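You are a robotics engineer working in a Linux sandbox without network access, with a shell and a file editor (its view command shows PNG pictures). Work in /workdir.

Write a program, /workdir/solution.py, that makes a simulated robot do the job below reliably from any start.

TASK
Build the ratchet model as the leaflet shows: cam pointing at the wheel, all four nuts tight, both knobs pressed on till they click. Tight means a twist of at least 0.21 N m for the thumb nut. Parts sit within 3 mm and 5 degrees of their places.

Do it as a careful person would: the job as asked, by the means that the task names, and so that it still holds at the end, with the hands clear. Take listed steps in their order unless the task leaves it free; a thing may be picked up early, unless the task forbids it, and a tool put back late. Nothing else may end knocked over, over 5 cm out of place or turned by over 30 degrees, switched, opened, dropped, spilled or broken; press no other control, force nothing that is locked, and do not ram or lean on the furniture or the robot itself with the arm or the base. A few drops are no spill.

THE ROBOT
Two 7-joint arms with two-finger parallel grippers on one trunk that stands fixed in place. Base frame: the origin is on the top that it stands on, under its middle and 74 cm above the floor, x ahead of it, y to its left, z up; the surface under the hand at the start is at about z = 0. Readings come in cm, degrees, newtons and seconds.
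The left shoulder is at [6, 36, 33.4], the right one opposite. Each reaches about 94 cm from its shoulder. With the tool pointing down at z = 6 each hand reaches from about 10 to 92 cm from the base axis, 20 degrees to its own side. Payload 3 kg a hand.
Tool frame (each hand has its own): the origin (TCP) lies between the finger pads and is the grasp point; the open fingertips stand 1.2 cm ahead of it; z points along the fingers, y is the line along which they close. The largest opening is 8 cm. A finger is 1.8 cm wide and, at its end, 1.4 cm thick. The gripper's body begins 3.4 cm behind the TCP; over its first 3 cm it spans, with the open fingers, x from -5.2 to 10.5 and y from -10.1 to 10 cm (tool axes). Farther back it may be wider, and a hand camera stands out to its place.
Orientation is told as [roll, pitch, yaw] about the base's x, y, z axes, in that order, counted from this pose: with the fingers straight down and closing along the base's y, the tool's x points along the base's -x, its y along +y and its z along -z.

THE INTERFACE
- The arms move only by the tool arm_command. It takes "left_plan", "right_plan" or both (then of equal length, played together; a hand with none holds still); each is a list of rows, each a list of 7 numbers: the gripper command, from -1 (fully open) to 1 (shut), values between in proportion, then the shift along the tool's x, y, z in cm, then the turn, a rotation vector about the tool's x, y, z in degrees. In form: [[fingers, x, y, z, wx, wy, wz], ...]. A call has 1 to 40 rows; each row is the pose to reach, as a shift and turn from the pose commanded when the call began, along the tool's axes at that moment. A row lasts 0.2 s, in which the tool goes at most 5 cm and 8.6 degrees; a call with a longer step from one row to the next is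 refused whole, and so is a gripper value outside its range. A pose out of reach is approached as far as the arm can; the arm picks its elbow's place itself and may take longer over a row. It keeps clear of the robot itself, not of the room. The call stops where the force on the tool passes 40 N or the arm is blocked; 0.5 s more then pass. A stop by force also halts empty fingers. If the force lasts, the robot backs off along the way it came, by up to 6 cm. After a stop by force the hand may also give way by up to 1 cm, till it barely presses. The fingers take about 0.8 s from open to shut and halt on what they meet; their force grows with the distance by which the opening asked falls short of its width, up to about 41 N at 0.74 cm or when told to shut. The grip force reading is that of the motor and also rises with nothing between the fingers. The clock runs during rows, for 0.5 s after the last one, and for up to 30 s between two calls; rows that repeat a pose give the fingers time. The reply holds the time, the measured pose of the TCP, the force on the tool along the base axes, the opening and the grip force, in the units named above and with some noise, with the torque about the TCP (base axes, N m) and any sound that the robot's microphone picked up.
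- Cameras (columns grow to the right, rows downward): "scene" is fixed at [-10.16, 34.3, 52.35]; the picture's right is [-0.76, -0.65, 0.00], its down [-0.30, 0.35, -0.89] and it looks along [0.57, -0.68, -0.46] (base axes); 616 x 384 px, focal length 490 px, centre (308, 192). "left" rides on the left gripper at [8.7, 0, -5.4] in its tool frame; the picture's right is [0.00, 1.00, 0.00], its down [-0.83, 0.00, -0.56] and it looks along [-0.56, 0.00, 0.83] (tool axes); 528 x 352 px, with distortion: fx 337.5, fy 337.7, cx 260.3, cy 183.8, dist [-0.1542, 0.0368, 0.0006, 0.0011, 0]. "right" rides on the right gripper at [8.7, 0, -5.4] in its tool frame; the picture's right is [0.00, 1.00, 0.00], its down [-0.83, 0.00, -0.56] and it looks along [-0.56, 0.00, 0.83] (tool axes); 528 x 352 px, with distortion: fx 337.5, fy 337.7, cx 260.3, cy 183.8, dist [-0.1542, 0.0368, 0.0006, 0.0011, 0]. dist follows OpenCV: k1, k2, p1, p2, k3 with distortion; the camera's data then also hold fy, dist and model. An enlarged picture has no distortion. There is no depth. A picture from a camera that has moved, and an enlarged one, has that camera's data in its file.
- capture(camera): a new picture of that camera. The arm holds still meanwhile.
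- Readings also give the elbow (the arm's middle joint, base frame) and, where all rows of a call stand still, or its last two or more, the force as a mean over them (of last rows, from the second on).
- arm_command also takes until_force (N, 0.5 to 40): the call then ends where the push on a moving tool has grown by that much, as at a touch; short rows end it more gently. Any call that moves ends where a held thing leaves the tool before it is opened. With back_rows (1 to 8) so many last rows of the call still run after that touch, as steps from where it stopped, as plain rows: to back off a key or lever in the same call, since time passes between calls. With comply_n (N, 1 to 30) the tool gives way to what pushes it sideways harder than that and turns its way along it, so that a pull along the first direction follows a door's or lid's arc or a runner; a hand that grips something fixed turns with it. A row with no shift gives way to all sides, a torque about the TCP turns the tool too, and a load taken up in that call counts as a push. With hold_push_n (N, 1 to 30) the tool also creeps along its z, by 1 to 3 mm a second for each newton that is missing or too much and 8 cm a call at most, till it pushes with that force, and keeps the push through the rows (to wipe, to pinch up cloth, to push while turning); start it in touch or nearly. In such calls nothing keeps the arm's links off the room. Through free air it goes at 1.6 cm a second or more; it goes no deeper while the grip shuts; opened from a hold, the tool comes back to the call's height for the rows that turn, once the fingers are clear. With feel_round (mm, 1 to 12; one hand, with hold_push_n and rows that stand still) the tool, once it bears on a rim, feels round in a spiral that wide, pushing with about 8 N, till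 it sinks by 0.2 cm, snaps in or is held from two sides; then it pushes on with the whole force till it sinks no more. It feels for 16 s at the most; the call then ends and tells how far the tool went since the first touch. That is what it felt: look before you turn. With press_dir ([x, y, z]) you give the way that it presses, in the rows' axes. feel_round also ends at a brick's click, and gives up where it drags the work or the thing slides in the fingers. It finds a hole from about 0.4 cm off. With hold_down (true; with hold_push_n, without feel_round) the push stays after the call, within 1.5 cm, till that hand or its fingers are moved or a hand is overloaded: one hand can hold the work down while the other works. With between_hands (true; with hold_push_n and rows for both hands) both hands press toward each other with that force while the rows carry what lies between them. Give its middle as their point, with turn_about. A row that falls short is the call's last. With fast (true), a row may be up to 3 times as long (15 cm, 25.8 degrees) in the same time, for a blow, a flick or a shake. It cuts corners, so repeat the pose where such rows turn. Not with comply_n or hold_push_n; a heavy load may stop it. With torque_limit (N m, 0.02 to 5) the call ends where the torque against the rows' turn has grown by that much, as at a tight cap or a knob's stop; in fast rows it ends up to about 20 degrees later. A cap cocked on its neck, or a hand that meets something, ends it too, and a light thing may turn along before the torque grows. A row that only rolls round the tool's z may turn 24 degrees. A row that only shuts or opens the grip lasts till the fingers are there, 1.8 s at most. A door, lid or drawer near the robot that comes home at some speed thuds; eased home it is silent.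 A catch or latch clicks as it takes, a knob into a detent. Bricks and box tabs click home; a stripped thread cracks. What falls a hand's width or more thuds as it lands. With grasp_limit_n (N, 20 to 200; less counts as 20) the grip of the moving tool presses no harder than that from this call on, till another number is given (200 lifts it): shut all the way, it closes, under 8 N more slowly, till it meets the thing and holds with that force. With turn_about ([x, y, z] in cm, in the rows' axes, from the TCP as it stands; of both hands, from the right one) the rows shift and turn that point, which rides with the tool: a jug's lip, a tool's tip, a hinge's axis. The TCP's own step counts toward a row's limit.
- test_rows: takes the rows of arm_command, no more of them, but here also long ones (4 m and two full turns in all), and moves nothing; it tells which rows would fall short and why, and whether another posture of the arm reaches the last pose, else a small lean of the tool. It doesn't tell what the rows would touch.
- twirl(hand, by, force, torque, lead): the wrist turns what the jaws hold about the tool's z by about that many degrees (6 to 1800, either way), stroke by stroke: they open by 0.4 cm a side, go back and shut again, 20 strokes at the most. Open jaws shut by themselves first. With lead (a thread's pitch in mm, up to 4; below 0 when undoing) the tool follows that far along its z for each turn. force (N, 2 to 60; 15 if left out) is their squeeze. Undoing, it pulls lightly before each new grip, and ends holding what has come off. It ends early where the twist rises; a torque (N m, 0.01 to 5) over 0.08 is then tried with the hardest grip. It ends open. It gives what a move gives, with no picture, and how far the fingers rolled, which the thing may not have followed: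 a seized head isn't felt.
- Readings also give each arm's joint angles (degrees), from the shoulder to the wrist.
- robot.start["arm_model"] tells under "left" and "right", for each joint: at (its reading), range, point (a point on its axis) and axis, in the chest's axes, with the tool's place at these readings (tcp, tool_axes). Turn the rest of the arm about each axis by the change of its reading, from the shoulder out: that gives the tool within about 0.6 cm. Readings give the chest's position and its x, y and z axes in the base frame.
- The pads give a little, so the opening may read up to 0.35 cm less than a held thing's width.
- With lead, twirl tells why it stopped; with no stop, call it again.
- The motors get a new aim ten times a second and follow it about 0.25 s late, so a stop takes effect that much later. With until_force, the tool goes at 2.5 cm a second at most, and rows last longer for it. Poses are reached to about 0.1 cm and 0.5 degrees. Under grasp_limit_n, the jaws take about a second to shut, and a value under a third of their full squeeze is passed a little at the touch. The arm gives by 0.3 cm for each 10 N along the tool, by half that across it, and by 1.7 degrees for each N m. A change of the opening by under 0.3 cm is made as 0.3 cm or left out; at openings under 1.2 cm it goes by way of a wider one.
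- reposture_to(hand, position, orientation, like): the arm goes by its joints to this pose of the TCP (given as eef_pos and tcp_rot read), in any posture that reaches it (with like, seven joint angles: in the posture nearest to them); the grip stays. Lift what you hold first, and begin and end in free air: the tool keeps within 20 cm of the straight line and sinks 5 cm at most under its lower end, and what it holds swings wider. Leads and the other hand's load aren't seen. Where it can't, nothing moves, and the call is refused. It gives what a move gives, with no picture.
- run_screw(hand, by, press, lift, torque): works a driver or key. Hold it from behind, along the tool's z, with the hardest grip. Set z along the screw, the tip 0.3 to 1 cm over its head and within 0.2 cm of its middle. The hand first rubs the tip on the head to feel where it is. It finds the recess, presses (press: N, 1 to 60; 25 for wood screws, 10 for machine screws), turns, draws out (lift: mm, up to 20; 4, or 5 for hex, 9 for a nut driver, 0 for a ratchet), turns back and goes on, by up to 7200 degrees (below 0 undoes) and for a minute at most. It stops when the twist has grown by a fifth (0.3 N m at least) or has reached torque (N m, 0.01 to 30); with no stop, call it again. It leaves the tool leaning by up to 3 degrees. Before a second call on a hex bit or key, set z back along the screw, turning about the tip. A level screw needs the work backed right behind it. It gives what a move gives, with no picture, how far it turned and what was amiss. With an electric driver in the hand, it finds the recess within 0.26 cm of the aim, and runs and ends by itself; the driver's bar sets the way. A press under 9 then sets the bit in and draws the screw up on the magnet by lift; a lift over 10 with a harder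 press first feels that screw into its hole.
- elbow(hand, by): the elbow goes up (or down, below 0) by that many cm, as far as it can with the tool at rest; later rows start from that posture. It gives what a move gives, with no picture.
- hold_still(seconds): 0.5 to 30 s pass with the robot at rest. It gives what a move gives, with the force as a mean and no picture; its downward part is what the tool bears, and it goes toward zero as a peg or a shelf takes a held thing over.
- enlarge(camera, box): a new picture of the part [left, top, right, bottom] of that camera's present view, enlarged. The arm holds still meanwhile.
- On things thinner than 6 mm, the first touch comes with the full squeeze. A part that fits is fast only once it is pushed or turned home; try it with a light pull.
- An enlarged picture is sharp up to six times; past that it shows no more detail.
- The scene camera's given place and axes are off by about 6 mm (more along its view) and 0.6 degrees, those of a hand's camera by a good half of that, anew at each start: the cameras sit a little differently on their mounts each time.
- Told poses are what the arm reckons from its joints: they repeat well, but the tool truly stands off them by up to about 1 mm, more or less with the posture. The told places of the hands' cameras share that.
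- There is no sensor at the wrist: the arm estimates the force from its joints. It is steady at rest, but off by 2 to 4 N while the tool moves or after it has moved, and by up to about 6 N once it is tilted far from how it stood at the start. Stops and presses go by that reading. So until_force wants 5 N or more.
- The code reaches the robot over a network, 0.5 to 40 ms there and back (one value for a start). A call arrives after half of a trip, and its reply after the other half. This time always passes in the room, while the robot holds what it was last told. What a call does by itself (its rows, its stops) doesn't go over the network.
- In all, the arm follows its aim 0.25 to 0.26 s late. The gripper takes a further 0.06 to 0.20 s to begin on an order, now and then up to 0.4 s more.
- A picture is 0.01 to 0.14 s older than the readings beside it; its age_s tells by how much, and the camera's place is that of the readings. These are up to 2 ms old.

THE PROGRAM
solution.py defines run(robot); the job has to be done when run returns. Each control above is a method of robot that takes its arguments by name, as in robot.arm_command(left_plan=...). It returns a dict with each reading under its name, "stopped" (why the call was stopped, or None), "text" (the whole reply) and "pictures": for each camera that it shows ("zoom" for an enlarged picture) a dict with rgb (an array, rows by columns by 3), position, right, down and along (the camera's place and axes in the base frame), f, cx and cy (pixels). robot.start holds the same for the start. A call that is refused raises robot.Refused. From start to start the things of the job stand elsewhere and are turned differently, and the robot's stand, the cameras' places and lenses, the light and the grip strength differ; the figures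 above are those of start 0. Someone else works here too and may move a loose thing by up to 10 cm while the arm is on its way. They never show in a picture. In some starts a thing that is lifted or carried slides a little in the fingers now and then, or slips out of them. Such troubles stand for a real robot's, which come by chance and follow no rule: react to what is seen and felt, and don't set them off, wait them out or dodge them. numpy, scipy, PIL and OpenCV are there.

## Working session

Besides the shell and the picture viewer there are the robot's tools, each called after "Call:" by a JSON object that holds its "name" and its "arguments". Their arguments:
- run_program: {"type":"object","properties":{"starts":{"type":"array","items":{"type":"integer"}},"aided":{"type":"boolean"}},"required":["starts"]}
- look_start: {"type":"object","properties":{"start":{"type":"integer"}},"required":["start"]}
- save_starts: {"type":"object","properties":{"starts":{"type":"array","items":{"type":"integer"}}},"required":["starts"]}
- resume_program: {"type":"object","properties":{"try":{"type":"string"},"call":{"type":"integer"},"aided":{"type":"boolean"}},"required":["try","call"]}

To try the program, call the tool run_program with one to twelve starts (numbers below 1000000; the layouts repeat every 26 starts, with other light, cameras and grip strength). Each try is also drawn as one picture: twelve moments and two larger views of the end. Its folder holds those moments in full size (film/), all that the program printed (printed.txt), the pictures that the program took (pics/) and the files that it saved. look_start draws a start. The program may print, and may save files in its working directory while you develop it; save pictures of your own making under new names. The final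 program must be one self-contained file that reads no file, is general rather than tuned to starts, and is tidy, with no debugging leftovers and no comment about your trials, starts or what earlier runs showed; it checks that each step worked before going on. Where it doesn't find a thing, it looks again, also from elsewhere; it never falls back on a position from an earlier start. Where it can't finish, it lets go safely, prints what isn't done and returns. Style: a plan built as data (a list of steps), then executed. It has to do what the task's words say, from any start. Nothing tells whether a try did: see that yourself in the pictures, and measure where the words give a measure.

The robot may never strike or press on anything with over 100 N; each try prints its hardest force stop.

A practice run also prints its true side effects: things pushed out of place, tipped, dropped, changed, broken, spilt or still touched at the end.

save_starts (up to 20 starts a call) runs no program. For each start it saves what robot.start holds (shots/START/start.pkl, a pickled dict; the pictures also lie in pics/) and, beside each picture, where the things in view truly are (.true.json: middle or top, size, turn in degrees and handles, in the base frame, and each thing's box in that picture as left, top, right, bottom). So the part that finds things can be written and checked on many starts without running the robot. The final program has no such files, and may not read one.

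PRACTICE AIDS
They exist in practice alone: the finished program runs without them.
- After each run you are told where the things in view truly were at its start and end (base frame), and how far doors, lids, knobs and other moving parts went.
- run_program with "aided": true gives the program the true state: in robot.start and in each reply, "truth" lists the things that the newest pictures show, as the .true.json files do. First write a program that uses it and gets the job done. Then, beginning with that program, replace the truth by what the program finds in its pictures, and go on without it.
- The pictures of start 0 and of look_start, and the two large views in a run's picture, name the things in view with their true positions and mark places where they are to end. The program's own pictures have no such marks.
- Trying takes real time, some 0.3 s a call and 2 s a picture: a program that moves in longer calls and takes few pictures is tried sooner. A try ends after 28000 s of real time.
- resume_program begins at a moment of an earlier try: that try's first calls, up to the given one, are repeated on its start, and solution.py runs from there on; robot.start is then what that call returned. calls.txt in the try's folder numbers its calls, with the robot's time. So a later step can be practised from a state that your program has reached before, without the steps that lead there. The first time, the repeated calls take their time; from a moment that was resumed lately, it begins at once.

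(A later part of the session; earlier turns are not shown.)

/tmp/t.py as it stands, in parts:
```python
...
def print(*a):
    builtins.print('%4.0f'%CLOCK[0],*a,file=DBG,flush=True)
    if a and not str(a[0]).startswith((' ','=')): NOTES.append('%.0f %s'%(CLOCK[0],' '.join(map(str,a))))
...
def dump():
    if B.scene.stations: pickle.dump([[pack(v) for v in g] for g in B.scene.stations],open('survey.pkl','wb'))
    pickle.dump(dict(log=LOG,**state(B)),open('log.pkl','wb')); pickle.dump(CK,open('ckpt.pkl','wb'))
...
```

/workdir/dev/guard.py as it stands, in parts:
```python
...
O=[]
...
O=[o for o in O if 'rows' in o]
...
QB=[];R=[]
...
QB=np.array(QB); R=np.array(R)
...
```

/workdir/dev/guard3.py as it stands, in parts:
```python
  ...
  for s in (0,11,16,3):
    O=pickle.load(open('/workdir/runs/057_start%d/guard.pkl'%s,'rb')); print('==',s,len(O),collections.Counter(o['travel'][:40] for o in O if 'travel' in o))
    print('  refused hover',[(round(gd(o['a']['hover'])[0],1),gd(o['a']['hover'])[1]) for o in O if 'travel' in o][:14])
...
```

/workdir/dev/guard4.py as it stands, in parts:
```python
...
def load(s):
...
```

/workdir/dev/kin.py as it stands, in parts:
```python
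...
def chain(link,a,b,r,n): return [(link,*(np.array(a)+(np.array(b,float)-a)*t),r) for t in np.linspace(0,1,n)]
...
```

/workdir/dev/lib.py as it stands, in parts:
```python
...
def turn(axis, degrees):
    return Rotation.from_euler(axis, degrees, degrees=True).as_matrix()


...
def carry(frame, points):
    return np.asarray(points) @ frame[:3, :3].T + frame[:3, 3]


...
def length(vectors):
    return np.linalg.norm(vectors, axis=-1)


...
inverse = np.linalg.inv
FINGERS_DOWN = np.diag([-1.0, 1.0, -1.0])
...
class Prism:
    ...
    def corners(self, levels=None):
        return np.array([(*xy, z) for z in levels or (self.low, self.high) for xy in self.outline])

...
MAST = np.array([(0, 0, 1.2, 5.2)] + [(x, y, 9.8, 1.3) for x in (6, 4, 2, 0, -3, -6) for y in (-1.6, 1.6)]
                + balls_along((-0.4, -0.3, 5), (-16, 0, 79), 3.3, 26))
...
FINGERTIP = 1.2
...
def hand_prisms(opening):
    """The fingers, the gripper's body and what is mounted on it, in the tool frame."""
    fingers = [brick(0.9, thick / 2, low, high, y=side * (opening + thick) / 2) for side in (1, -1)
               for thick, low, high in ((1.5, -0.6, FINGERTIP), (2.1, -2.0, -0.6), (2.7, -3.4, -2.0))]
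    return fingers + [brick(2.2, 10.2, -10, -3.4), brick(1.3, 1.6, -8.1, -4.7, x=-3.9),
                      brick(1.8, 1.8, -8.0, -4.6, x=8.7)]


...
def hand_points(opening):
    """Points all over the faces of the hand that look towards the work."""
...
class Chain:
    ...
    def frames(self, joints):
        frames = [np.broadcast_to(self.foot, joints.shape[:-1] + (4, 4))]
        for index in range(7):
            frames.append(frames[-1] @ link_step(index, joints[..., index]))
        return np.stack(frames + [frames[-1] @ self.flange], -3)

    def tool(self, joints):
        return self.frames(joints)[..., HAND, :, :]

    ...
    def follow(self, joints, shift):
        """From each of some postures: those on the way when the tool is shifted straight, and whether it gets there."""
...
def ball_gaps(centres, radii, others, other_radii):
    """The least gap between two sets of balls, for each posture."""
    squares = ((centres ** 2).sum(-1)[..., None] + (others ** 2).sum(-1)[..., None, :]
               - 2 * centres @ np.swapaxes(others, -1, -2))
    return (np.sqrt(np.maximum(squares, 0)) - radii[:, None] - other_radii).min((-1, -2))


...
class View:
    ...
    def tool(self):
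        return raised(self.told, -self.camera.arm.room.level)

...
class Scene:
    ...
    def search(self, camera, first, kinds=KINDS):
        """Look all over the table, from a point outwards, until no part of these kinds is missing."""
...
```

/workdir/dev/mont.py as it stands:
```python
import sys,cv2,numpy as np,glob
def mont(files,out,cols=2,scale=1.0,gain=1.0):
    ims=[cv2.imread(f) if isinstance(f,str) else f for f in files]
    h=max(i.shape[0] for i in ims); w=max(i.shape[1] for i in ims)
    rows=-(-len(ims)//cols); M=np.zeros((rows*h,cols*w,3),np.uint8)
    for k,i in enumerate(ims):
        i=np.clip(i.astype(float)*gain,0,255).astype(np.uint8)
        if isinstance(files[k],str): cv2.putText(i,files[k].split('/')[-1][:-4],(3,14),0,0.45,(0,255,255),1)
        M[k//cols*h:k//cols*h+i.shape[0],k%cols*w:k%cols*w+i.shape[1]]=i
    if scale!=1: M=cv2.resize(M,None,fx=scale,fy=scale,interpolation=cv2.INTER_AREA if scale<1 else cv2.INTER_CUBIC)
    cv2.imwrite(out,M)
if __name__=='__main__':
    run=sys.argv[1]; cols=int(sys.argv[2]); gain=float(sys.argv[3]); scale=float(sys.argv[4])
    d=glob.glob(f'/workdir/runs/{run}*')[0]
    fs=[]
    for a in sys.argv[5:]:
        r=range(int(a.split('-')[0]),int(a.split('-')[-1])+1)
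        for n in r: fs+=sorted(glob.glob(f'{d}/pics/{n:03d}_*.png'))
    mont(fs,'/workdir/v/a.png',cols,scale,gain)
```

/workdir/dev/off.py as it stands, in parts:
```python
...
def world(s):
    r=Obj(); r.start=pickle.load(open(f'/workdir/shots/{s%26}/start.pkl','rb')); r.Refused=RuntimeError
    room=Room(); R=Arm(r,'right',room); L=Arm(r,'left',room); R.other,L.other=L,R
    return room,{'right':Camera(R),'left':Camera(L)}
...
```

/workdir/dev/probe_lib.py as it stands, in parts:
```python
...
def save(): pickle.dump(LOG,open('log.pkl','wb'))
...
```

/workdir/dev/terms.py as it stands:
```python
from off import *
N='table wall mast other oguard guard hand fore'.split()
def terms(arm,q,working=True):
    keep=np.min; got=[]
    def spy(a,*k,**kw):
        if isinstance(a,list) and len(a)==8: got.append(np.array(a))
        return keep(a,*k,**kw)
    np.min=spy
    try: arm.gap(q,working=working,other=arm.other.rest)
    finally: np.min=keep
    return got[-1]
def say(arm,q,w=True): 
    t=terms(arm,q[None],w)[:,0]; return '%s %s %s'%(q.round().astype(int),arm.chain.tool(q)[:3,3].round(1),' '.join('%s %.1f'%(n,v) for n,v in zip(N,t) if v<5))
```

Call:
{"name": "run_program", "arguments": {"starts": [12,1,2,13]}}

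```text
start 12: the program ran to its end; ended at 1500 s after 1175 calls; force stops 1, the hardest at 40 N; side effects: none; picture: runs/059_start12/film.png
truly, at the start (base frame, cm): ratchet model base middle [29.7, -31.0, 3.7], turned -98.0 degrees; wide bronze bush middle [8.0, -16.8, 0.5], turned -163.0 degrees; toothed ratchet wheel middle [26.2, -3.1, 2.5], turned 8.0 degrees; green model pawl middle [47.7, -54.5, 1.1], turned -1.0 degrees; red model pawl middle [25.7, -63.6, 1.1], turned -94.0 degrees; yellow selector cam middle [28.5, 5.6, 2.9], turned -55.0 degrees; black spring block middle [22.0, -54.1, 1.1], turned -157.0 degrees; black spring block middle [41.1, -56.7, 1.1], turned -80.0 degrees; cover spacer middle [36.7, -48.1, 1.9], turned 165.0 degrees; cover spacer middle [33.3, -64.3, 1.9], turned 163.0 degrees; cover spacer middle [27.5, -49.2, 1.9], turned 4.0 degrees; cover spacer middle [52.8, -62.2, 1.9], turned -163.0 degrees; clear model cover middle [42.8, -4.6, 1.2], turned -89.0 degrees; thumb nut middle [42.5, -47.7, 0.8], turned -98.0 degrees; thumb nut middle [36.2, -54.4, 0.8], turned 152.0 degrees; thumb nut middle [27.3, -53.8, 0.8], turned -113.0 degrees
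truly, at the end (base frame, cm): ratchet model base middle [29.7, -31.0, 3.7], turned -98.0 degrees; wide bronze bush middle [8.0, -16.8, 0.5], turned -163.0 degrees; toothed ratchet wheel middle [26.2, -3.1, 2.5], turned 8.0 degrees; green model pawl middle [47.7, -54.5, 1.1], turned -1.0 degrees; red model pawl middle [25.7, -63.6, 1.1], turned -94.0 degrees; black spring block middle [22.0, -54.1, 1.1], turned -157.0 degrees; black spring block middle [41.1, -56.7, 1.1], turned -80.0 degrees; cover spacer middle [36.7, -48.1, 1.9], turned 165.0 degrees; cover spacer middle [33.3, -64.3, 1.9], turned 163.0 degrees; cover spacer middle [52.8, -62.2, 1.9], turned -163.0 degrees; clear model cover middle [42.8, -4.6, 1.2], turned -89.0 degrees; thumb nut middle [42.5, -47.7, 0.8], turned -98.0 degrees; thumb nut middle [36.2, -54.4, 0.8], turned 152.0 degrees; big purple knob middle [46.3, -27.4, 1.6], turned 62.0 degrees; small yellow knob middle [43.0, -35.1, 1.1], turned -103.0 degrees; model leaflet middle [62.4, -32.0, 13.3], turned -90.0 degrees
100

start 1: the program ran to its end; ended at 1518 s after 1391 calls; force stops 1, the hardest at 40 N; side effects: none; picture: runs/059_start1/film.png
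truly, at the start (base frame, cm): ratchet model base middle [26.9, -39.1, 3.7], turned -13.0 degrees; wide bronze bush middle [17.1, -7.4, 0.5], turned 21.0 degrees; toothed ratchet wheel middle [20.2, -21.3, 2.5], turned -66.0 degrees; green model pawl middle [40.4, -70.6, 1.1], turned -73.0 degrees; red model pawl middle [26.5, -59.3, 1.1], turned 6.0 degrees; yellow selector cam middle [24.7, -5.3, 2.9], turned -147.0 degrees; black spring block middle [29.8, -71.7, 1.1], turned 155.0 degrees; cover spacer middle [44.9, -60.1, 1.9], turned -53.0 degrees; cover spacer middle [38.7, -80.4, 1.9], turned -79.0 degrees; cover spacer middle [40.7, -59.5, 1.9], turned -35.0 degrees; cover spacer middle [45.9, -77.0, 1.9], turned 61.0 degrees; clear model cover middle [39.6, -12.6, 1.2], turned -71.0 degrees; thumb nut middle [41.6, -53.2, 0.8], turned -100.0 degrees; thumb nut middle [34.9, -55.8, 0.8], turned 79.0 degrees; thumb nut middle [34.8, -63.5, 0.8], turned -102.0 degrees; thumb nut middle [24.6, -70.9, 0.8], turned -88.0 degrees
truly, at the end (base frame, cm): ratchet model base middle [26.9, -39.1, 3.7], turned -13.0 degrees; wide bronze bush middle [17.1, -7.4, 0.5], turned 21.0 degrees; toothed ratchet wheel middle [20.2, -21.3, 2.5], turned -66.0 degrees; green model pawl middle [40.4, -70.6, 1.1], turned -73.0 degrees; red model pawl middle [26.5, -59.3, 1.1], turned 6.0 degrees; yellow selector cam middle [24.7, -5.3, 2.9], turned -147.0 degrees; black spring block middle [11.4, -60.2, 1.1], turned -42.0 degrees; cover spacer middle [38.7, -80.4, 1.9], turned -79.0 degrees; cover spacer middle [40.7, -59.5, 1.9], turned -35.0 degrees; clear model cover middle [39.6, -12.6, 1.2], turned -71.0 degrees; thumb nut middle [34.9, -55.8, 0.8], turned 79.0 degrees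; thumb nut middle [34.8, -63.5, 0.8], turned -102.0 degrees; big purple knob middle [43.0, -30.8, 1.6], turned 21.0 degrees; model leaflet middle [62.4, -42.0, 13.3], turned -90.0 degrees; display sign middle [35.0, 3.0, 6.0], turned 0.0 degrees; stepped display side middle [31.0, 10.0, 10.1], turned -90.0 degrees
158

start 2: the program ran to its end; ended at 1518 s after 1388 calls; force stops 0; side effects: none; picture: runs/059_start2/film.png
truly, at the start (base frame, cm): ratchet model base middle [22.5, -36.0, 3.7], turned 83.0 degrees; wide bronze bush middle [27.8, -18.7, 0.5], turned 30.0 degrees; toothed ratchet wheel middle [16.4, -11.6, 2.5], turned 52.0 degrees; green model pawl middle [56.8, -65.0, 1.1], turned 47.0 degrees; red model pawl middle [36.5, -45.9, 1.1], turned -133.0 degrees; yellow selector cam middle [25.9, -6.3, 2.9], turned 65.0 degrees; black spring block middle [44.9, -43.7, 1.1], turned 135.0 degrees; cover spacer middle [45.3, -70.4, 1.9], turned 12.0 degrees; cover spacer middle [29.4, -58.3, 1.9], turned -65.0 degrees; cover spacer middle [65.3, -63.2, 1.9], turned 17.0 degrees; clear model cover middle [42.3, -5.2, 1.2], turned -96.0 degrees; thumb nut middle [38.3, -33.2, 0.8], turned 87.0 degrees; thumb nut middle [39.0, -53.5, 0.8], turned -110.0 degrees; thumb nut middle [34.6, -61.7, 0.8], turned -4.0 degrees; big purple knob middle [35.9, -26.8, 1.6], turned 83.0 degrees; small yellow knob middle [47.7, -32.6, 1.1], turned 116.0 degrees
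truly, at the end (base frame, cm): ratchet model base middle [22.5, -36.0, 3.7], turned 83.0 degrees; wide bronze bush middle [27.8, -18.7, 0.5], turned 30.0 degrees; toothed ratchet wheel middle [16.4, -11.6, 2.5], turned 52.0 degrees; green model pawl middle [56.8, -65.0, 1.1], turned 47.0 degrees; red model pawl middle [36.5, -45.9, 1.1], turned -133.0 degrees; yellow selector cam middle [25.9, -6.3, 2.9], turned 65.0 degrees; black spring block middle [44.9, -43.7, 1.1], turned 135.0 degrees; black spring block middle [20.7, -58.0, 1.1], turned 62.0 degrees; cover spacer middle [16.3, -50.3, 1.9], turned -62.0 degrees; cover spacer middle [29.4, -58.3, 1.9], turned -65.0 degrees; cover spacer middle [65.3, -63.2, 1.9], turned 17.0 degrees; clear model cover middle [42.3, -5.2, 1.2], turned -96.0 degrees; thumb nut middle [38.3, -33.2, 0.8], turned 87.0 degrees; thumb nut middle [15.6, -58.1, 0.8], turned 69.0 degrees; big purple knob middle [35.9, -26.8, 1.6], turned 83.0 degrees; small yellow knob middle [47.7, -32.6, 1.1], turned 116.0 degrees
166

start 13: the program ran to its end; ended at 1537 s after 1368 calls; force stops 0; side effects: none; picture: runs/059_start13/film.png
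truly, at the start (base frame, cm): ratchet model base middle [30.9, -40.0, 3.7], turned 22.0 degrees; wide bronze bush middle [28.3, -4.7, 0.5], turned 44.0 degrees; toothed ratchet wheel middle [27.3, -17.7, 2.5], turned -106.0 degrees; green model pawl middle [14.0, -63.4, 1.1], turned -28.0 degrees; red model pawl middle [15.5, -75.2, 1.1], turned -95.0 degrees; yellow selector cam middle [14.4, -16.3, 2.9], turned -24.0 degrees; black spring block middle [53.0, -72.8, 1.1], turned 136.0 degrees; black spring block middle [12.2, -51.6, 1.1], turned 54.0 degrees; cover spacer middle [49.7, -29.4, 1.9], turned -15.0 degrees; cover spacer middle [39.2, -61.5, 1.9], turned -103.0 degrees; cover spacer middle [26.5, -59.1, 1.9], turned 79.0 degrees; cover spacer middle [41.5, -57.6, 1.9], turned -109.0 degrees; clear model cover middle [42.1, -13.0, 1.2], turned -86.0 degrees; thumb nut middle [31.6, -55.8, 0.8], turned 96.0 degrees; thumb nut middle [44.9, -61.9, 0.8], turned -173.0 degrees; thumb nut middle [31.3, -63.6, 0.8], turned -70.0 degrees
truly, at the end (base frame, cm): ratchet model base middle [30.9, -40.0, 3.7], turned 22.0 degrees; wide bronze bush middle [28.3, -4.7, 0.5], turned 44.0 degrees; toothed ratchet wheel middle [27.3, -17.7, 2.5], turned -106.0 degrees; green model pawl middle [14.0, -63.4, 1.1], turned -28.0 degrees; yellow selector cam middle [14.4, -16.3, 2.9], turned -24.0 degrees; black spring block middle [53.0, -72.8, 1.1], turned 136.0 degrees; black spring block middle [12.2, -51.6, 1.1], turned 54.0 degrees; cover spacer middle [49.7, -29.4, 1.9], turned -15.0 degrees; cover spacer middle [39.2, -61.5, 1.9], turned -103.0 degrees; cover spacer middle [26.5, -59.1, 1.9], turned 79.0 degrees; cover spacer middle [41.5, -57.6, 1.9],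 turned -109.0 degrees; clear model cover middle [42.1, -13.0, 1.2], turned -86.0 degrees; thumb nut middle [31.6, -55.8, 0.8], turned 96.0 degrees; thumb nut middle [44.9, -61.9, 0.8], turned -173.0 degrees; thumb nut middle [31.3, -63.6, 0.8], turned -70.0 degrees; thumb nut middle [45.7, -74.9, 0.8], turned -41.0 degrees
157
```

```bash
cd /workdir/dev; export OMP_NUM_THREADS=1 OPENBLAS_NUM_THREADS=1; for r in 058_start12 059_start12 059_start1; do grep -m1 STOP ../runs/$r/dbg.txt | cut -c1-80; t=$(grep -m1 STOP ../runs/$r/dbg.txt | awk '{print $1}'); awk -v t=$t '{for(i=1;i<=NF;i++) if ($i ~ /^[0-9]+\.[0-9]$/ ) {if ($i>t-7 && $i<t+1) print substr($0,1,260); break}}' ../runs/$r/calls.txt | tail -4; done; head -3 ../runs/059_start1/calls.txt | cut -c1-200
```

```text
 824    STOP stopped (left hand): the force on the tool passed its limit at 40 N
626 818.6 s reposture_to
627 820.2 s reposture_to
628 822.0 s reposture_to
629 824.5 s reposture_to
1393    STOP stopped (left hand): the force on the tool passed its limit at 40 N
1041 1387.8 s reposture_to
1042 1389.3 s reposture_to
1043 1391.4 s reposture_to
1044 1392.6 s reposture_to
1324    STOP stopped (right hand): the force on the tool passed its limit at 40 
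1193 1317.8 s reposture_to
1194 1319.4 s reposture_to
1195 1322.1 s reposture_to
1196 1324.1 s reposture_to
1 4.4 s arm_command
2 5.6 s reposture_to
3 8.5 s reposture_to
```

```bash
cd /workdir/dev; export OMP_NUM_THREADS=1 OPENBLAS_NUM_THREADS=1; cat > guard5.py <<'E'
from off import *
import collections
room,cams=world(0); ARM={k:c.arm for k,c in cams.items()}
def collect():
    D=[]; why=collections.Counter()
    for run,S in (('058',(12,1,2)),('059',(12,1,2,13))):
      for s in S:
        for o in pickle.load(open('/workdir/runs/%s_start%d/guard.pkl'%(run,s),'rb')):
            arm=ARM[o['side']]; out=turn('z',o['bear'])[:,0]; R=o['R'] if 'R' in o else turn('z',o['bear'])@turn('y',o['lean'])@turn('z',o['yaw'])@FINGERS_DOWN
            r0=23 if run=='059' else 21
            def place(r,z): return np.r_[6,-36,z]+r*out-FINGERTIP*R[:,2]
            for op,z,t in o['tests']:
                m=re.search(r'\(row (\d+): ([^;]*); short by ([\d.]+) cm and ([\d.]+)',t)
                if not m or int(m[1])<5: continue
                why[m[2]]+=1
                if 'body' not in m[2] or float(m[4])>1: continue
                r=r0-(int(m[1])-4)*.5+float(m[3]); q=o['q0'][None]; ok=True
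                for p in (place(r0,z),place(r,z)):
                    path,k=arm.chain.follow(q,(p-arm.chain.tool(q[0])[:3,3])[None]); q=path[-1]; ok&=bool(k[0])
                if ok: D.append(dict(side=o['side'],q=q[0],op=op,z=z,r=r,lean=o['lean'],yaw=o['yaw'],bear=o['bear'],run=run,other=o['other']))
    print(why); return D
if __name__=='__main__':
    D=collect(); pickle.dump(D,open('guardD.pkl','wb')); print(len(D))
    for d in D:
        T=ARM[d['side']].chain.tool(d['q']); P=carry(T,np.vstack([p.corners() for p in hand_prisms(d['op'])]+[hand_points(d['op'])])); rad=length(P[:,:2]-(6.5,-35.5)); k=rad.argmin()
        L=carry(inverse(T),P[k]); d['rad']=rad[k]; d['h']=P[k,2]; d['what']='cam' if L[0]>6 else 'mount' if L[0]<-2.5 else 'body' if L[2]<=-3.4 else 'finger'
    for side in ('left','right'):
      for w in ('finger','body','cam','mount'):
        print(side,w,' | '.join('h<%d n%d %s'%(hi,len(v),np.percentile(v,[5,25,50,90]).round(1)) for lo,hi in ((-9,3),(3,6),(6,10),(10,14),(14,30)) if len(v:=[d['rad'] for d in D if d['side']==side and d['what']==w and lo<=d['h']<hi])))
E
python3 guard5.py
```

```text
Counter({"the arm would meet the robot's body": 3398, 'joint 4, 7 at its end (1 is at the shoulder)': 89, 'joint 4 at its end (1 is at the shoulder)': 58, 'the arm would meet the other arm': 57, 'joint 2, 4 at its end (1 is at the shoulder)': 33, 'joint 3, 4 at its end (1 is at the shoulder)': 12, 'joint 1, 4 at its end (1 is at the shoulder)': 5, 'joint 2, 4, 7 at its end (1 is at the shoulder)': 2, 'joint 1 at its end (1 is at the shoulder)': 1, 'joint 1, 3, 4 at its end (1 is at the shoulder)': 1})
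2987
left finger h<3 n67 [7.8 8.2 8.8 9.5] | h<6 n99 [8.9 9.7 9.7 9.8] | h<10 n62 [8.7 9.  9.1 9.8] | h<14 n48 [8.8 9.  9.3 9.8] | h<30 n7 [6.  7.7 8.7 9.5]
left body h<6 n27 [8.8 9.  9.1 9.9] | h<10 n72 [8.9 9.  9.1 9.4] | h<14 n55 [8.8 9.1 9.2 9.7] | h<30 n13 [7.1 7.7 8.7 9.3]
left cam h<10 n16 [9.3 9.4 9.5 9.6] | h<14 n98 [8.7 8.8 8.9 9.1] | h<30 n59 [6.4 7.3 8.9 9.6]
left mount h<10 n41 [9.7 9.8 9.9 9.9] | h<14 n17 [9.7 9.8 9.9 9.9] | h<30 n10 [7.5 8.1 8.8 9.9]
right finger h<3 n303 [7.8 8.1 8.3 9.2] | h<6 n489 [8.8 9.5 9.7 9.9] | h<10 n166 [8.7 9.6 9.7 9.9] | h<14 n162 [ 8.8  9.2  9.5 10. ] | h<30 n44 [6.5 7.4 9.  9.8]
right body h<6 n138 [8.6 8.8 9.1 9.9] | h<10 n47 [8.6 8.8 9.  9.9] | h<14 n125 [8.9 9.2 9.4 9.8] | h<30 n62 [6.1 7.9 8.8 9.6]
right cam h<14 n502 [8.6 8.7 8.9 9.1] | h<30 n226 [7.4 8.6 9.1 9.7]
right mount h<10 n9 [13.5 13.5 16.2 17.7] | h<14 n8 [14.9 15.  15.2 17.6] | h<30 n15 [14.  14.4 14.9 16.1]
```

```bash
cd /workdir/dev; cat guard.py | head -60
```

```text
from terms import *
O=[]
for s in (0,4,1): O+=pickle.load(open('/workdir/runs/054_start%d/guard.pkl'%s,'rb'))
O=[o for o in O if 'rows' in o]
room,cams=world(0); arm=cams['right'].arm; room.fixtures*=0; room.update(); room.walls=[(np.array([0,1.]),-200)]
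QB=[];R=[]
for o in O:
    m=re.search(r'\(row (\d+): ([^;]*); short by ([\d.]+)',o['rows'])
    if m and 'body' in m[2]:
        d=int(m[1])*.5-float(m[3]); p,ok=arm.chain.follow(o['q0'][None],o['way']*max(d,.01)); QB.append(p[-1,0])
    r=o['res']
    if len(r)>1 and r[-1][1]!='ok': R.append((r[-2][0],r[-1][0]))
QB=np.array(QB); R=np.array(R)
def pairs(Q):
    C=arm.chain.balls(Q); a=np.flatnonzero(BALL_LINK>=5); b=np.flatnonzero(BALL_LINK<3)
    G=length(C[:,a,None]-C[:,None,b])-BALLS[a,3,None]-BALLS[b,3]
    G[:,(BALL_LINK[a]==5)&(BALLS[a,2]<-10)]=99
    k=G.reshape(len(Q),-1).argmin(1); return G.reshape(len(Q),-1).min(1),a[k//len(b)],b[k%len(b)]
if __name__=='__main__':
  for name,Q in (('rows',QB),('rep',R.mean(1))):
    g,a,b=pairs(Q); print(name,len(Q))
    for i in sorted(set(zip(a,b))):
        s=(a==i[0])&(b==i[1])
        if s.sum()>3: print('  ',BALL_LINK[i[0]],BALLS[i[0]],BALL_LINK[i[1]],BALLS[i[1]],s.sum(),np.percentile(g[s],[0,25,50,75,100]).round(1))
```

```bash
cd /workdir/dev; export OMP_NUM_THREADS=1 OPENBLAS_NUM_THREADS=1; cat > guard6.py <<'E'
from guard import QB,R as RP
from off import *
from scipy.optimize import least_squares
room,cams=world(0); ARM={k:c.arm for k,c in cams.items()}
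D=pickle.load(open('guardD.pkl','rb'))
D+=[dict(side='right',q=q,op=8,run='054') for q in QB]
for s in (0,11,16,3):
    for o in pickle.load(open('/workdir/runs/057_start%d/guard.pkl'%s,'rb')):
        if 'err' in o and length(o['err'][:3])>.3 and 'body' in o['test']: D.append(dict(side='right',q=o['q1'],op=o['a']['opening'],run='057'))
rng=np.random.default_rng(0); D=[d for d in D if d['run'] in('054','057') or rng.random()<.6]
FO=np.array([ARM[d['side']].chain.frames(d['q']) for d in D]); FI=np.array([ARM['right'].chain.frames(d['q'] if d['side']=='right' else d['other']) for d in D]); OP=np.array([d['op'] for d in D])
CAPS=[(0,(0,0,3),(1,.6,12),7.8,4),(1,(0.3,.6,-20.8),(-2.4,-2.4,-6),7.1,5),(2,(0,-3.9,-10),(0,-4.1,9.8),7,5),(2,(.6,-6.5,2.3),(.2,-18.8,-.7),6,4),
 (5,(-.3,8.1,.7),(0,0,0),5.3,3),(6,(7.9,5.2,0),(10.3,-.9,0),3.1,3),(6,(0,0,1),(8,0,0),4,3),(7,(0,0,7),(7.8,4.9,4.7),1.1,3),
 (8,(0,-8.5,-5),(0,8.5,-5),3.2,7),(8,(0,-7.5,-7.5),(0,7.5,-7.5),3.8,6),(8,(9,0,-6),(8,0,-8),3,2),(8,(-4,0,-6),(-4,0,-7),3,2),('f',(0,.7,.5),(0,1.4,-2.5),2.4,3)]
x0=np.concatenate([np.r_[a,b,r] for _,a,b,r,_ in CAPS]).astype(float)
def balls(x):
    I=[];O=[];NI=[];NO=[]
    for k,(l,_,_,_,n) in enumerate(CAPS):
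        p=x[7*k:7*k+7]; c=np.linspace(p[:3],p[3:6],n)
        if l=='f':
            for sg in (1,-1):
                cc=(c+OP[:,None,None]*np.array([0,.5,0]))*(1,sg,1); O.append((np.einsum('nij,nkj->nki',FO[:,8,:3,:3],cc)+FO[:,8,None,:3,3],np.full(n,p[6]))); NO+=[k]*n
        else:
            F=(FI if l<3 else FO)[:,l]; (I if l<3 else O).append((c@np.swapaxes(F[:,:3,:3],1,2)+F[:,None,:3,3],np.full(n,p[6]))); (NI if l<3 else NO).extend([k]*n)
    return [np.concatenate([a[i] for a in A],1-i) for A in (I,O) for i in (0,1)],np.array(NI),np.array(NO)
def G(x):
    (ci,ri,co,ro),NI,NO=balls(x); s=(co**2).sum(-1)[...,None]+(ci**2).sum(-1)[:,None]-2*co@np.swapaxes(ci,1,2)
    return np.sqrt(s)-ro[:,None]-ri,NI,NO
def res(x): return np.r_[G(x)[0].min((1,2)),.25*(x-x0)]
if __name__=='__main__':
    x=x0
    for f in (1.,.3):
        x=least_squares(res,x,loss='cauchy',f_scale=f,max_nfev=14,diff_step=None).x
    np.save('guardx.npy',x); g,NI,NO=G(x); e=g.min((1,2)); k=g.reshape(len(D),-1).argmin(1); a,b=NO[k//len(NI)],NI[k%len(NI)]
    for j,c in enumerate(CAPS): print(j,c[0],x[7*j:7*j+7].round(1))
    for p in sorted(set(zip(a,b))):
        s=(a==p[0])&(b==p[1])
        if s.sum()>3: print(p,s.sum(),np.percentile(e[s],[1,10,50,90,99]).round(1))
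    for r in ('054','057','058','059'): s=np.array([d['run']==r for d in D]); print(r,s.sum(),np.percentile(e[s],[1,10,50,90,95,99]).round(1))
E
time python3 guard6.py
```

```text
0 0 [ 0.6  0.6  6.3  0.5  0.6 12.4  8.5]
1 1 [  0.7  -1.7 -21.1  -1.6  -2.4  -5.9   6. ]
2 2 [ -0.6  -8.8 -10.8  -0.1  -8.7  10.4  10.3]
3 2 [  0.6  -6.5   2.3   0.2 -18.8  -0.7   6. ]
4 5 [-0.5  8.   0.6  2.3  0.  -0.6  6.3]
5 6 [ 5.9  6.3  0.  10.4  1.  -0.   1.6]
6 6 [ 0.  -0.   1.   7.5  0.1  0.4  3.9]
7 7 [ 0.  -0.   7.   8.   3.5  2.6  0.6]
8 8 [ 0.2 -7.9 -5.3  0.2  7.9 -5.4  3.7]
9 8 [ 0.2 -7.4 -8.9  0.1  7.4 -7.7  4.2]
10 8 [ 8.1 -0.  -7.1  7.9 -0.  -8.   3.9]
11 8 [-3.3  0.7 -5.3 -3.   0.6 -6.4  3.3]
12 f [-0.1  0.5  0.2  0.   1.4 -2.5  2.8]
(np.int64(4), np.int64(2)) 115 [-0.3 -0.2  0.   0.4  1.6]
(np.int64(5), np.int64(2)) 135 [-0.6 -0.3 -0.   0.3  0.8]
(np.int64(6), np.int64(2)) 5 [-0.3 -0.3  0.1  0.2  0.2]
(np.int64(7), np.int64(2)) 7 [-0.8 -0.7 -0.   0.2  0.3]
(np.int64(8), np.int64(0)) 656 [-1.7 -0.3 -0.   0.3  0.8]
(np.int64(9), np.int64(0)) 33 [-0.3 -0.1  0.   0.2  0.3]
(np.int64(9), np.int64(1)) 11 [-0.3 -0.2  0.   0.3  0.4]
(np.int64(10), np.int64(0)) 523 [-1.  -0.3  0.   0.2  0.6]
(np.int64(10), np.int64(1)) 15 [-0.8 -0.5 -0.   0.3  0.4]
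(np.int64(11), np.int64(0)) 69 [-0.2 -0.2 -0.   0.5  7.3]
(np.int64(12), np.int64(0)) 728 [-1.3 -0.4  0.   0.3  0.6]
054 386 [-1.9 -0.3  0.   0.3  0.4  0.5]
057 103 [-0.9 -0.5  0.1  0.4  0.7  7.2]
058 748 [-1.3 -0.3 -0.   0.3  0.4  0.7]
059 1065 [-1.  -0.3  0.   0.2  0.3  0.7]
real	0m58.172s
user	0m41.821s
sys	0m10.883s
```

```bash
cd /workdir/dev; export OMP_NUM_THREADS=1 OPENBLAS_NUM_THREADS=1; cat > _a.py <<'E'
from guard6 import *
x=np.load('guardx.npy'); g,NI,NO=G(x); e=g.min((1,2)); arm=ARM['right']
for i in np.argsort(-e)[:26]:
    d=D[i]; C=ARM[d['side']].chain.balls(d['q']); H=length(C[:,None]-C)-BALLS[:,3,None]-BALLS[:,3]; H[BALL_LINK[:,None]-BALL_LINK<3]=99; H[(BALL_LINK==5)&(BALLS[:,2]<-10)]=99; a,b=np.unravel_index(H.argmin(),H.shape)
    print('%.1f'%e[i],d['run'],d['side'],d['q'].round().astype(int),'lean',d.get('lean'),'r %.1f z %.1f'%(d.get('r',0),d.get('z',0)),'%.1f'%H.min(),BALL_LINK[a],BALL_LINK[b],BALLS[a,:3].round(),'mast %.1f'%ball_gaps(C[BALL_LINK>2],BALLS[BALL_LINK>2,3],MAST[:,:3],MAST[:,3]))
E
python3 _a.py
```

```text
7.5 057 right [  28   17  -35 -150 -161  208   22] lean None r 0.0 z 0.0 5.9 8 5 [ 5.  0. -8.] mast 30.5
7.3 057 right [ -35   18   38 -150  160  208   72] lean None r 0.0 z 0.0 5.9 8 5 [ 5.  0. -8.] mast 31.9
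5.5 059 right [  48   31   31 -152  -51  110   56] lean 58 r 20.3 z 1.0 5.6 8 5 [ 5.  0. -8.] mast -3.3
4.6 059 right [  47   26   33 -155  -48  110   53] lean 58 r 19.6 z 2.9 5.6 8 5 [ 5.  0. -8.] mast -1.5
2.5 057 right [ -68   35   97 -162  -38   99   67] lean None r 0.0 z 0.0 5.5 8 2 [ 9.  0. -6.] mast 17.8
1.6 058 right [ 119  -36 -120 -165  -47  120 -145] lean 45 r 13.4 z 2.4 2.9 5 2 [ 0.  8. -8.] mast 22.5
1.6 058 right [  98  -37 -120 -165  -48  119 -145] lean 45 r 13.4 z 2.4 2.8 5 2 [ 0.  8. -8.] mast 28.0
1.3 059 right [-137   79   72 -162  -84   86  -93] lean -28 r 20.5 z 2.1 1.8 5 2 [ 0.  8. -8.] mast 41.1
1.3 058 right [  62  -52 -116 -163  -60  106 -136] lean 45 r 13.0 z 2.4 2.2 5 2 [ 0.  8. -8.] mast 34.4
1.2 059 right [ -27   47  -52 -159   65   95   17] lean 58 r 13.6 z 1.0 -0.6 8 0 [ 0. -8. -7.] mast 40.1
1.1 058 right [-117   47   63 -166  -58  111 -138] lean 45 r 12.0 z 2.4 1.2 5 2 [ 0.  9. -5.] mast 33.6
1.1 057 right [ -42   20   64 -168  -38  123   63] lean None r 0.0 z 0.0 2.4 5 2 [ 0.  8. -8.] mast 17.6
1.1 058 right [ -11   29   57 -167  -42  125 -150] lean 45 r 12.5 z 2.4 2.4 5 2 [ 0.  8. -8.] mast 9.0
1.1 059 right [ 136   35  -94 -156 -159  210  119] lean 24 r 23.1 z 13.7 4.4 8 1 [ 0.  8. -7.] mast 6.2
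1.0 059 right [ -15   35  -71 -165   54   95   26] lean 58 r 13.5 z 7.2 2.1 8 0 [ 0. -8. -7.] mast 38.5
1.0 058 right [  37  -39 -126 -164  -52  122  127] lean 45 r 12.4 z 0.6 2.5 8 0 [ 0. -5. -0.] mast 35.3
1.0 057 right [   1    9   46 -172  -29  139   53] lean None r 0.0 z 0.0 2.5 5 2 [ 0.  8. -8.] mast 12.4
0.9 054 right [ 111  -36 -124 -166 -143  197 -109] lean None r 0.0 z 0.0 1.7 6 2 [9. 4. 0.] mast 18.3
0.9 058 right [ -56   37   52 -165  -51  124 -144] lean 45 r 12.0 z 0.6 2.1 8 0 [ 0. -5. -0.] mast 22.3
0.9 054 right [ 106   15  -70 -163 -157  205    1] lean None r 0.0 z 0.0 2.7 6 2 [ 9. -1.  0.] mast 16.6
0.9 054 right [ 137   16  -69 -164 -155  204   -4] lean None r 0.0 z 0.0 2.8 6 2 [9. 4. 0.] mast 8.1
0.8 059 right [  -5  -44 -132 -168  -31  140   95] lean 52 r 15.9 z 1.0 -0.9 8 0 [ 0. -8. -7.] mast 25.5
0.8 059 right [  -5  -44 -132 -168  -31  140   95] lean 52 r 15.9 z 1.0 -0.9 8 0 [ 0. -8. -7.] mast 25.5
0.8 059 right [-146   52   75 -168  -38  112  101] lean 52 r 15.0 z 8.4 2.3 5 2 [ 0.  8. -8.] mast 36.4
0.8 059 right [  -6  -49 -133 -165  -30  135   94] lean 58 r 16.0 z 1.0 -0.9 8 0 [ 0. -8. -7.] mast 25.2
0.8 059 right [  -6  -49 -133 -165  -30  135   94] lean 58 r 16.0 z 1.0 -0.9 8 0 [ 0. -8. -7.] mast 25.2
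```

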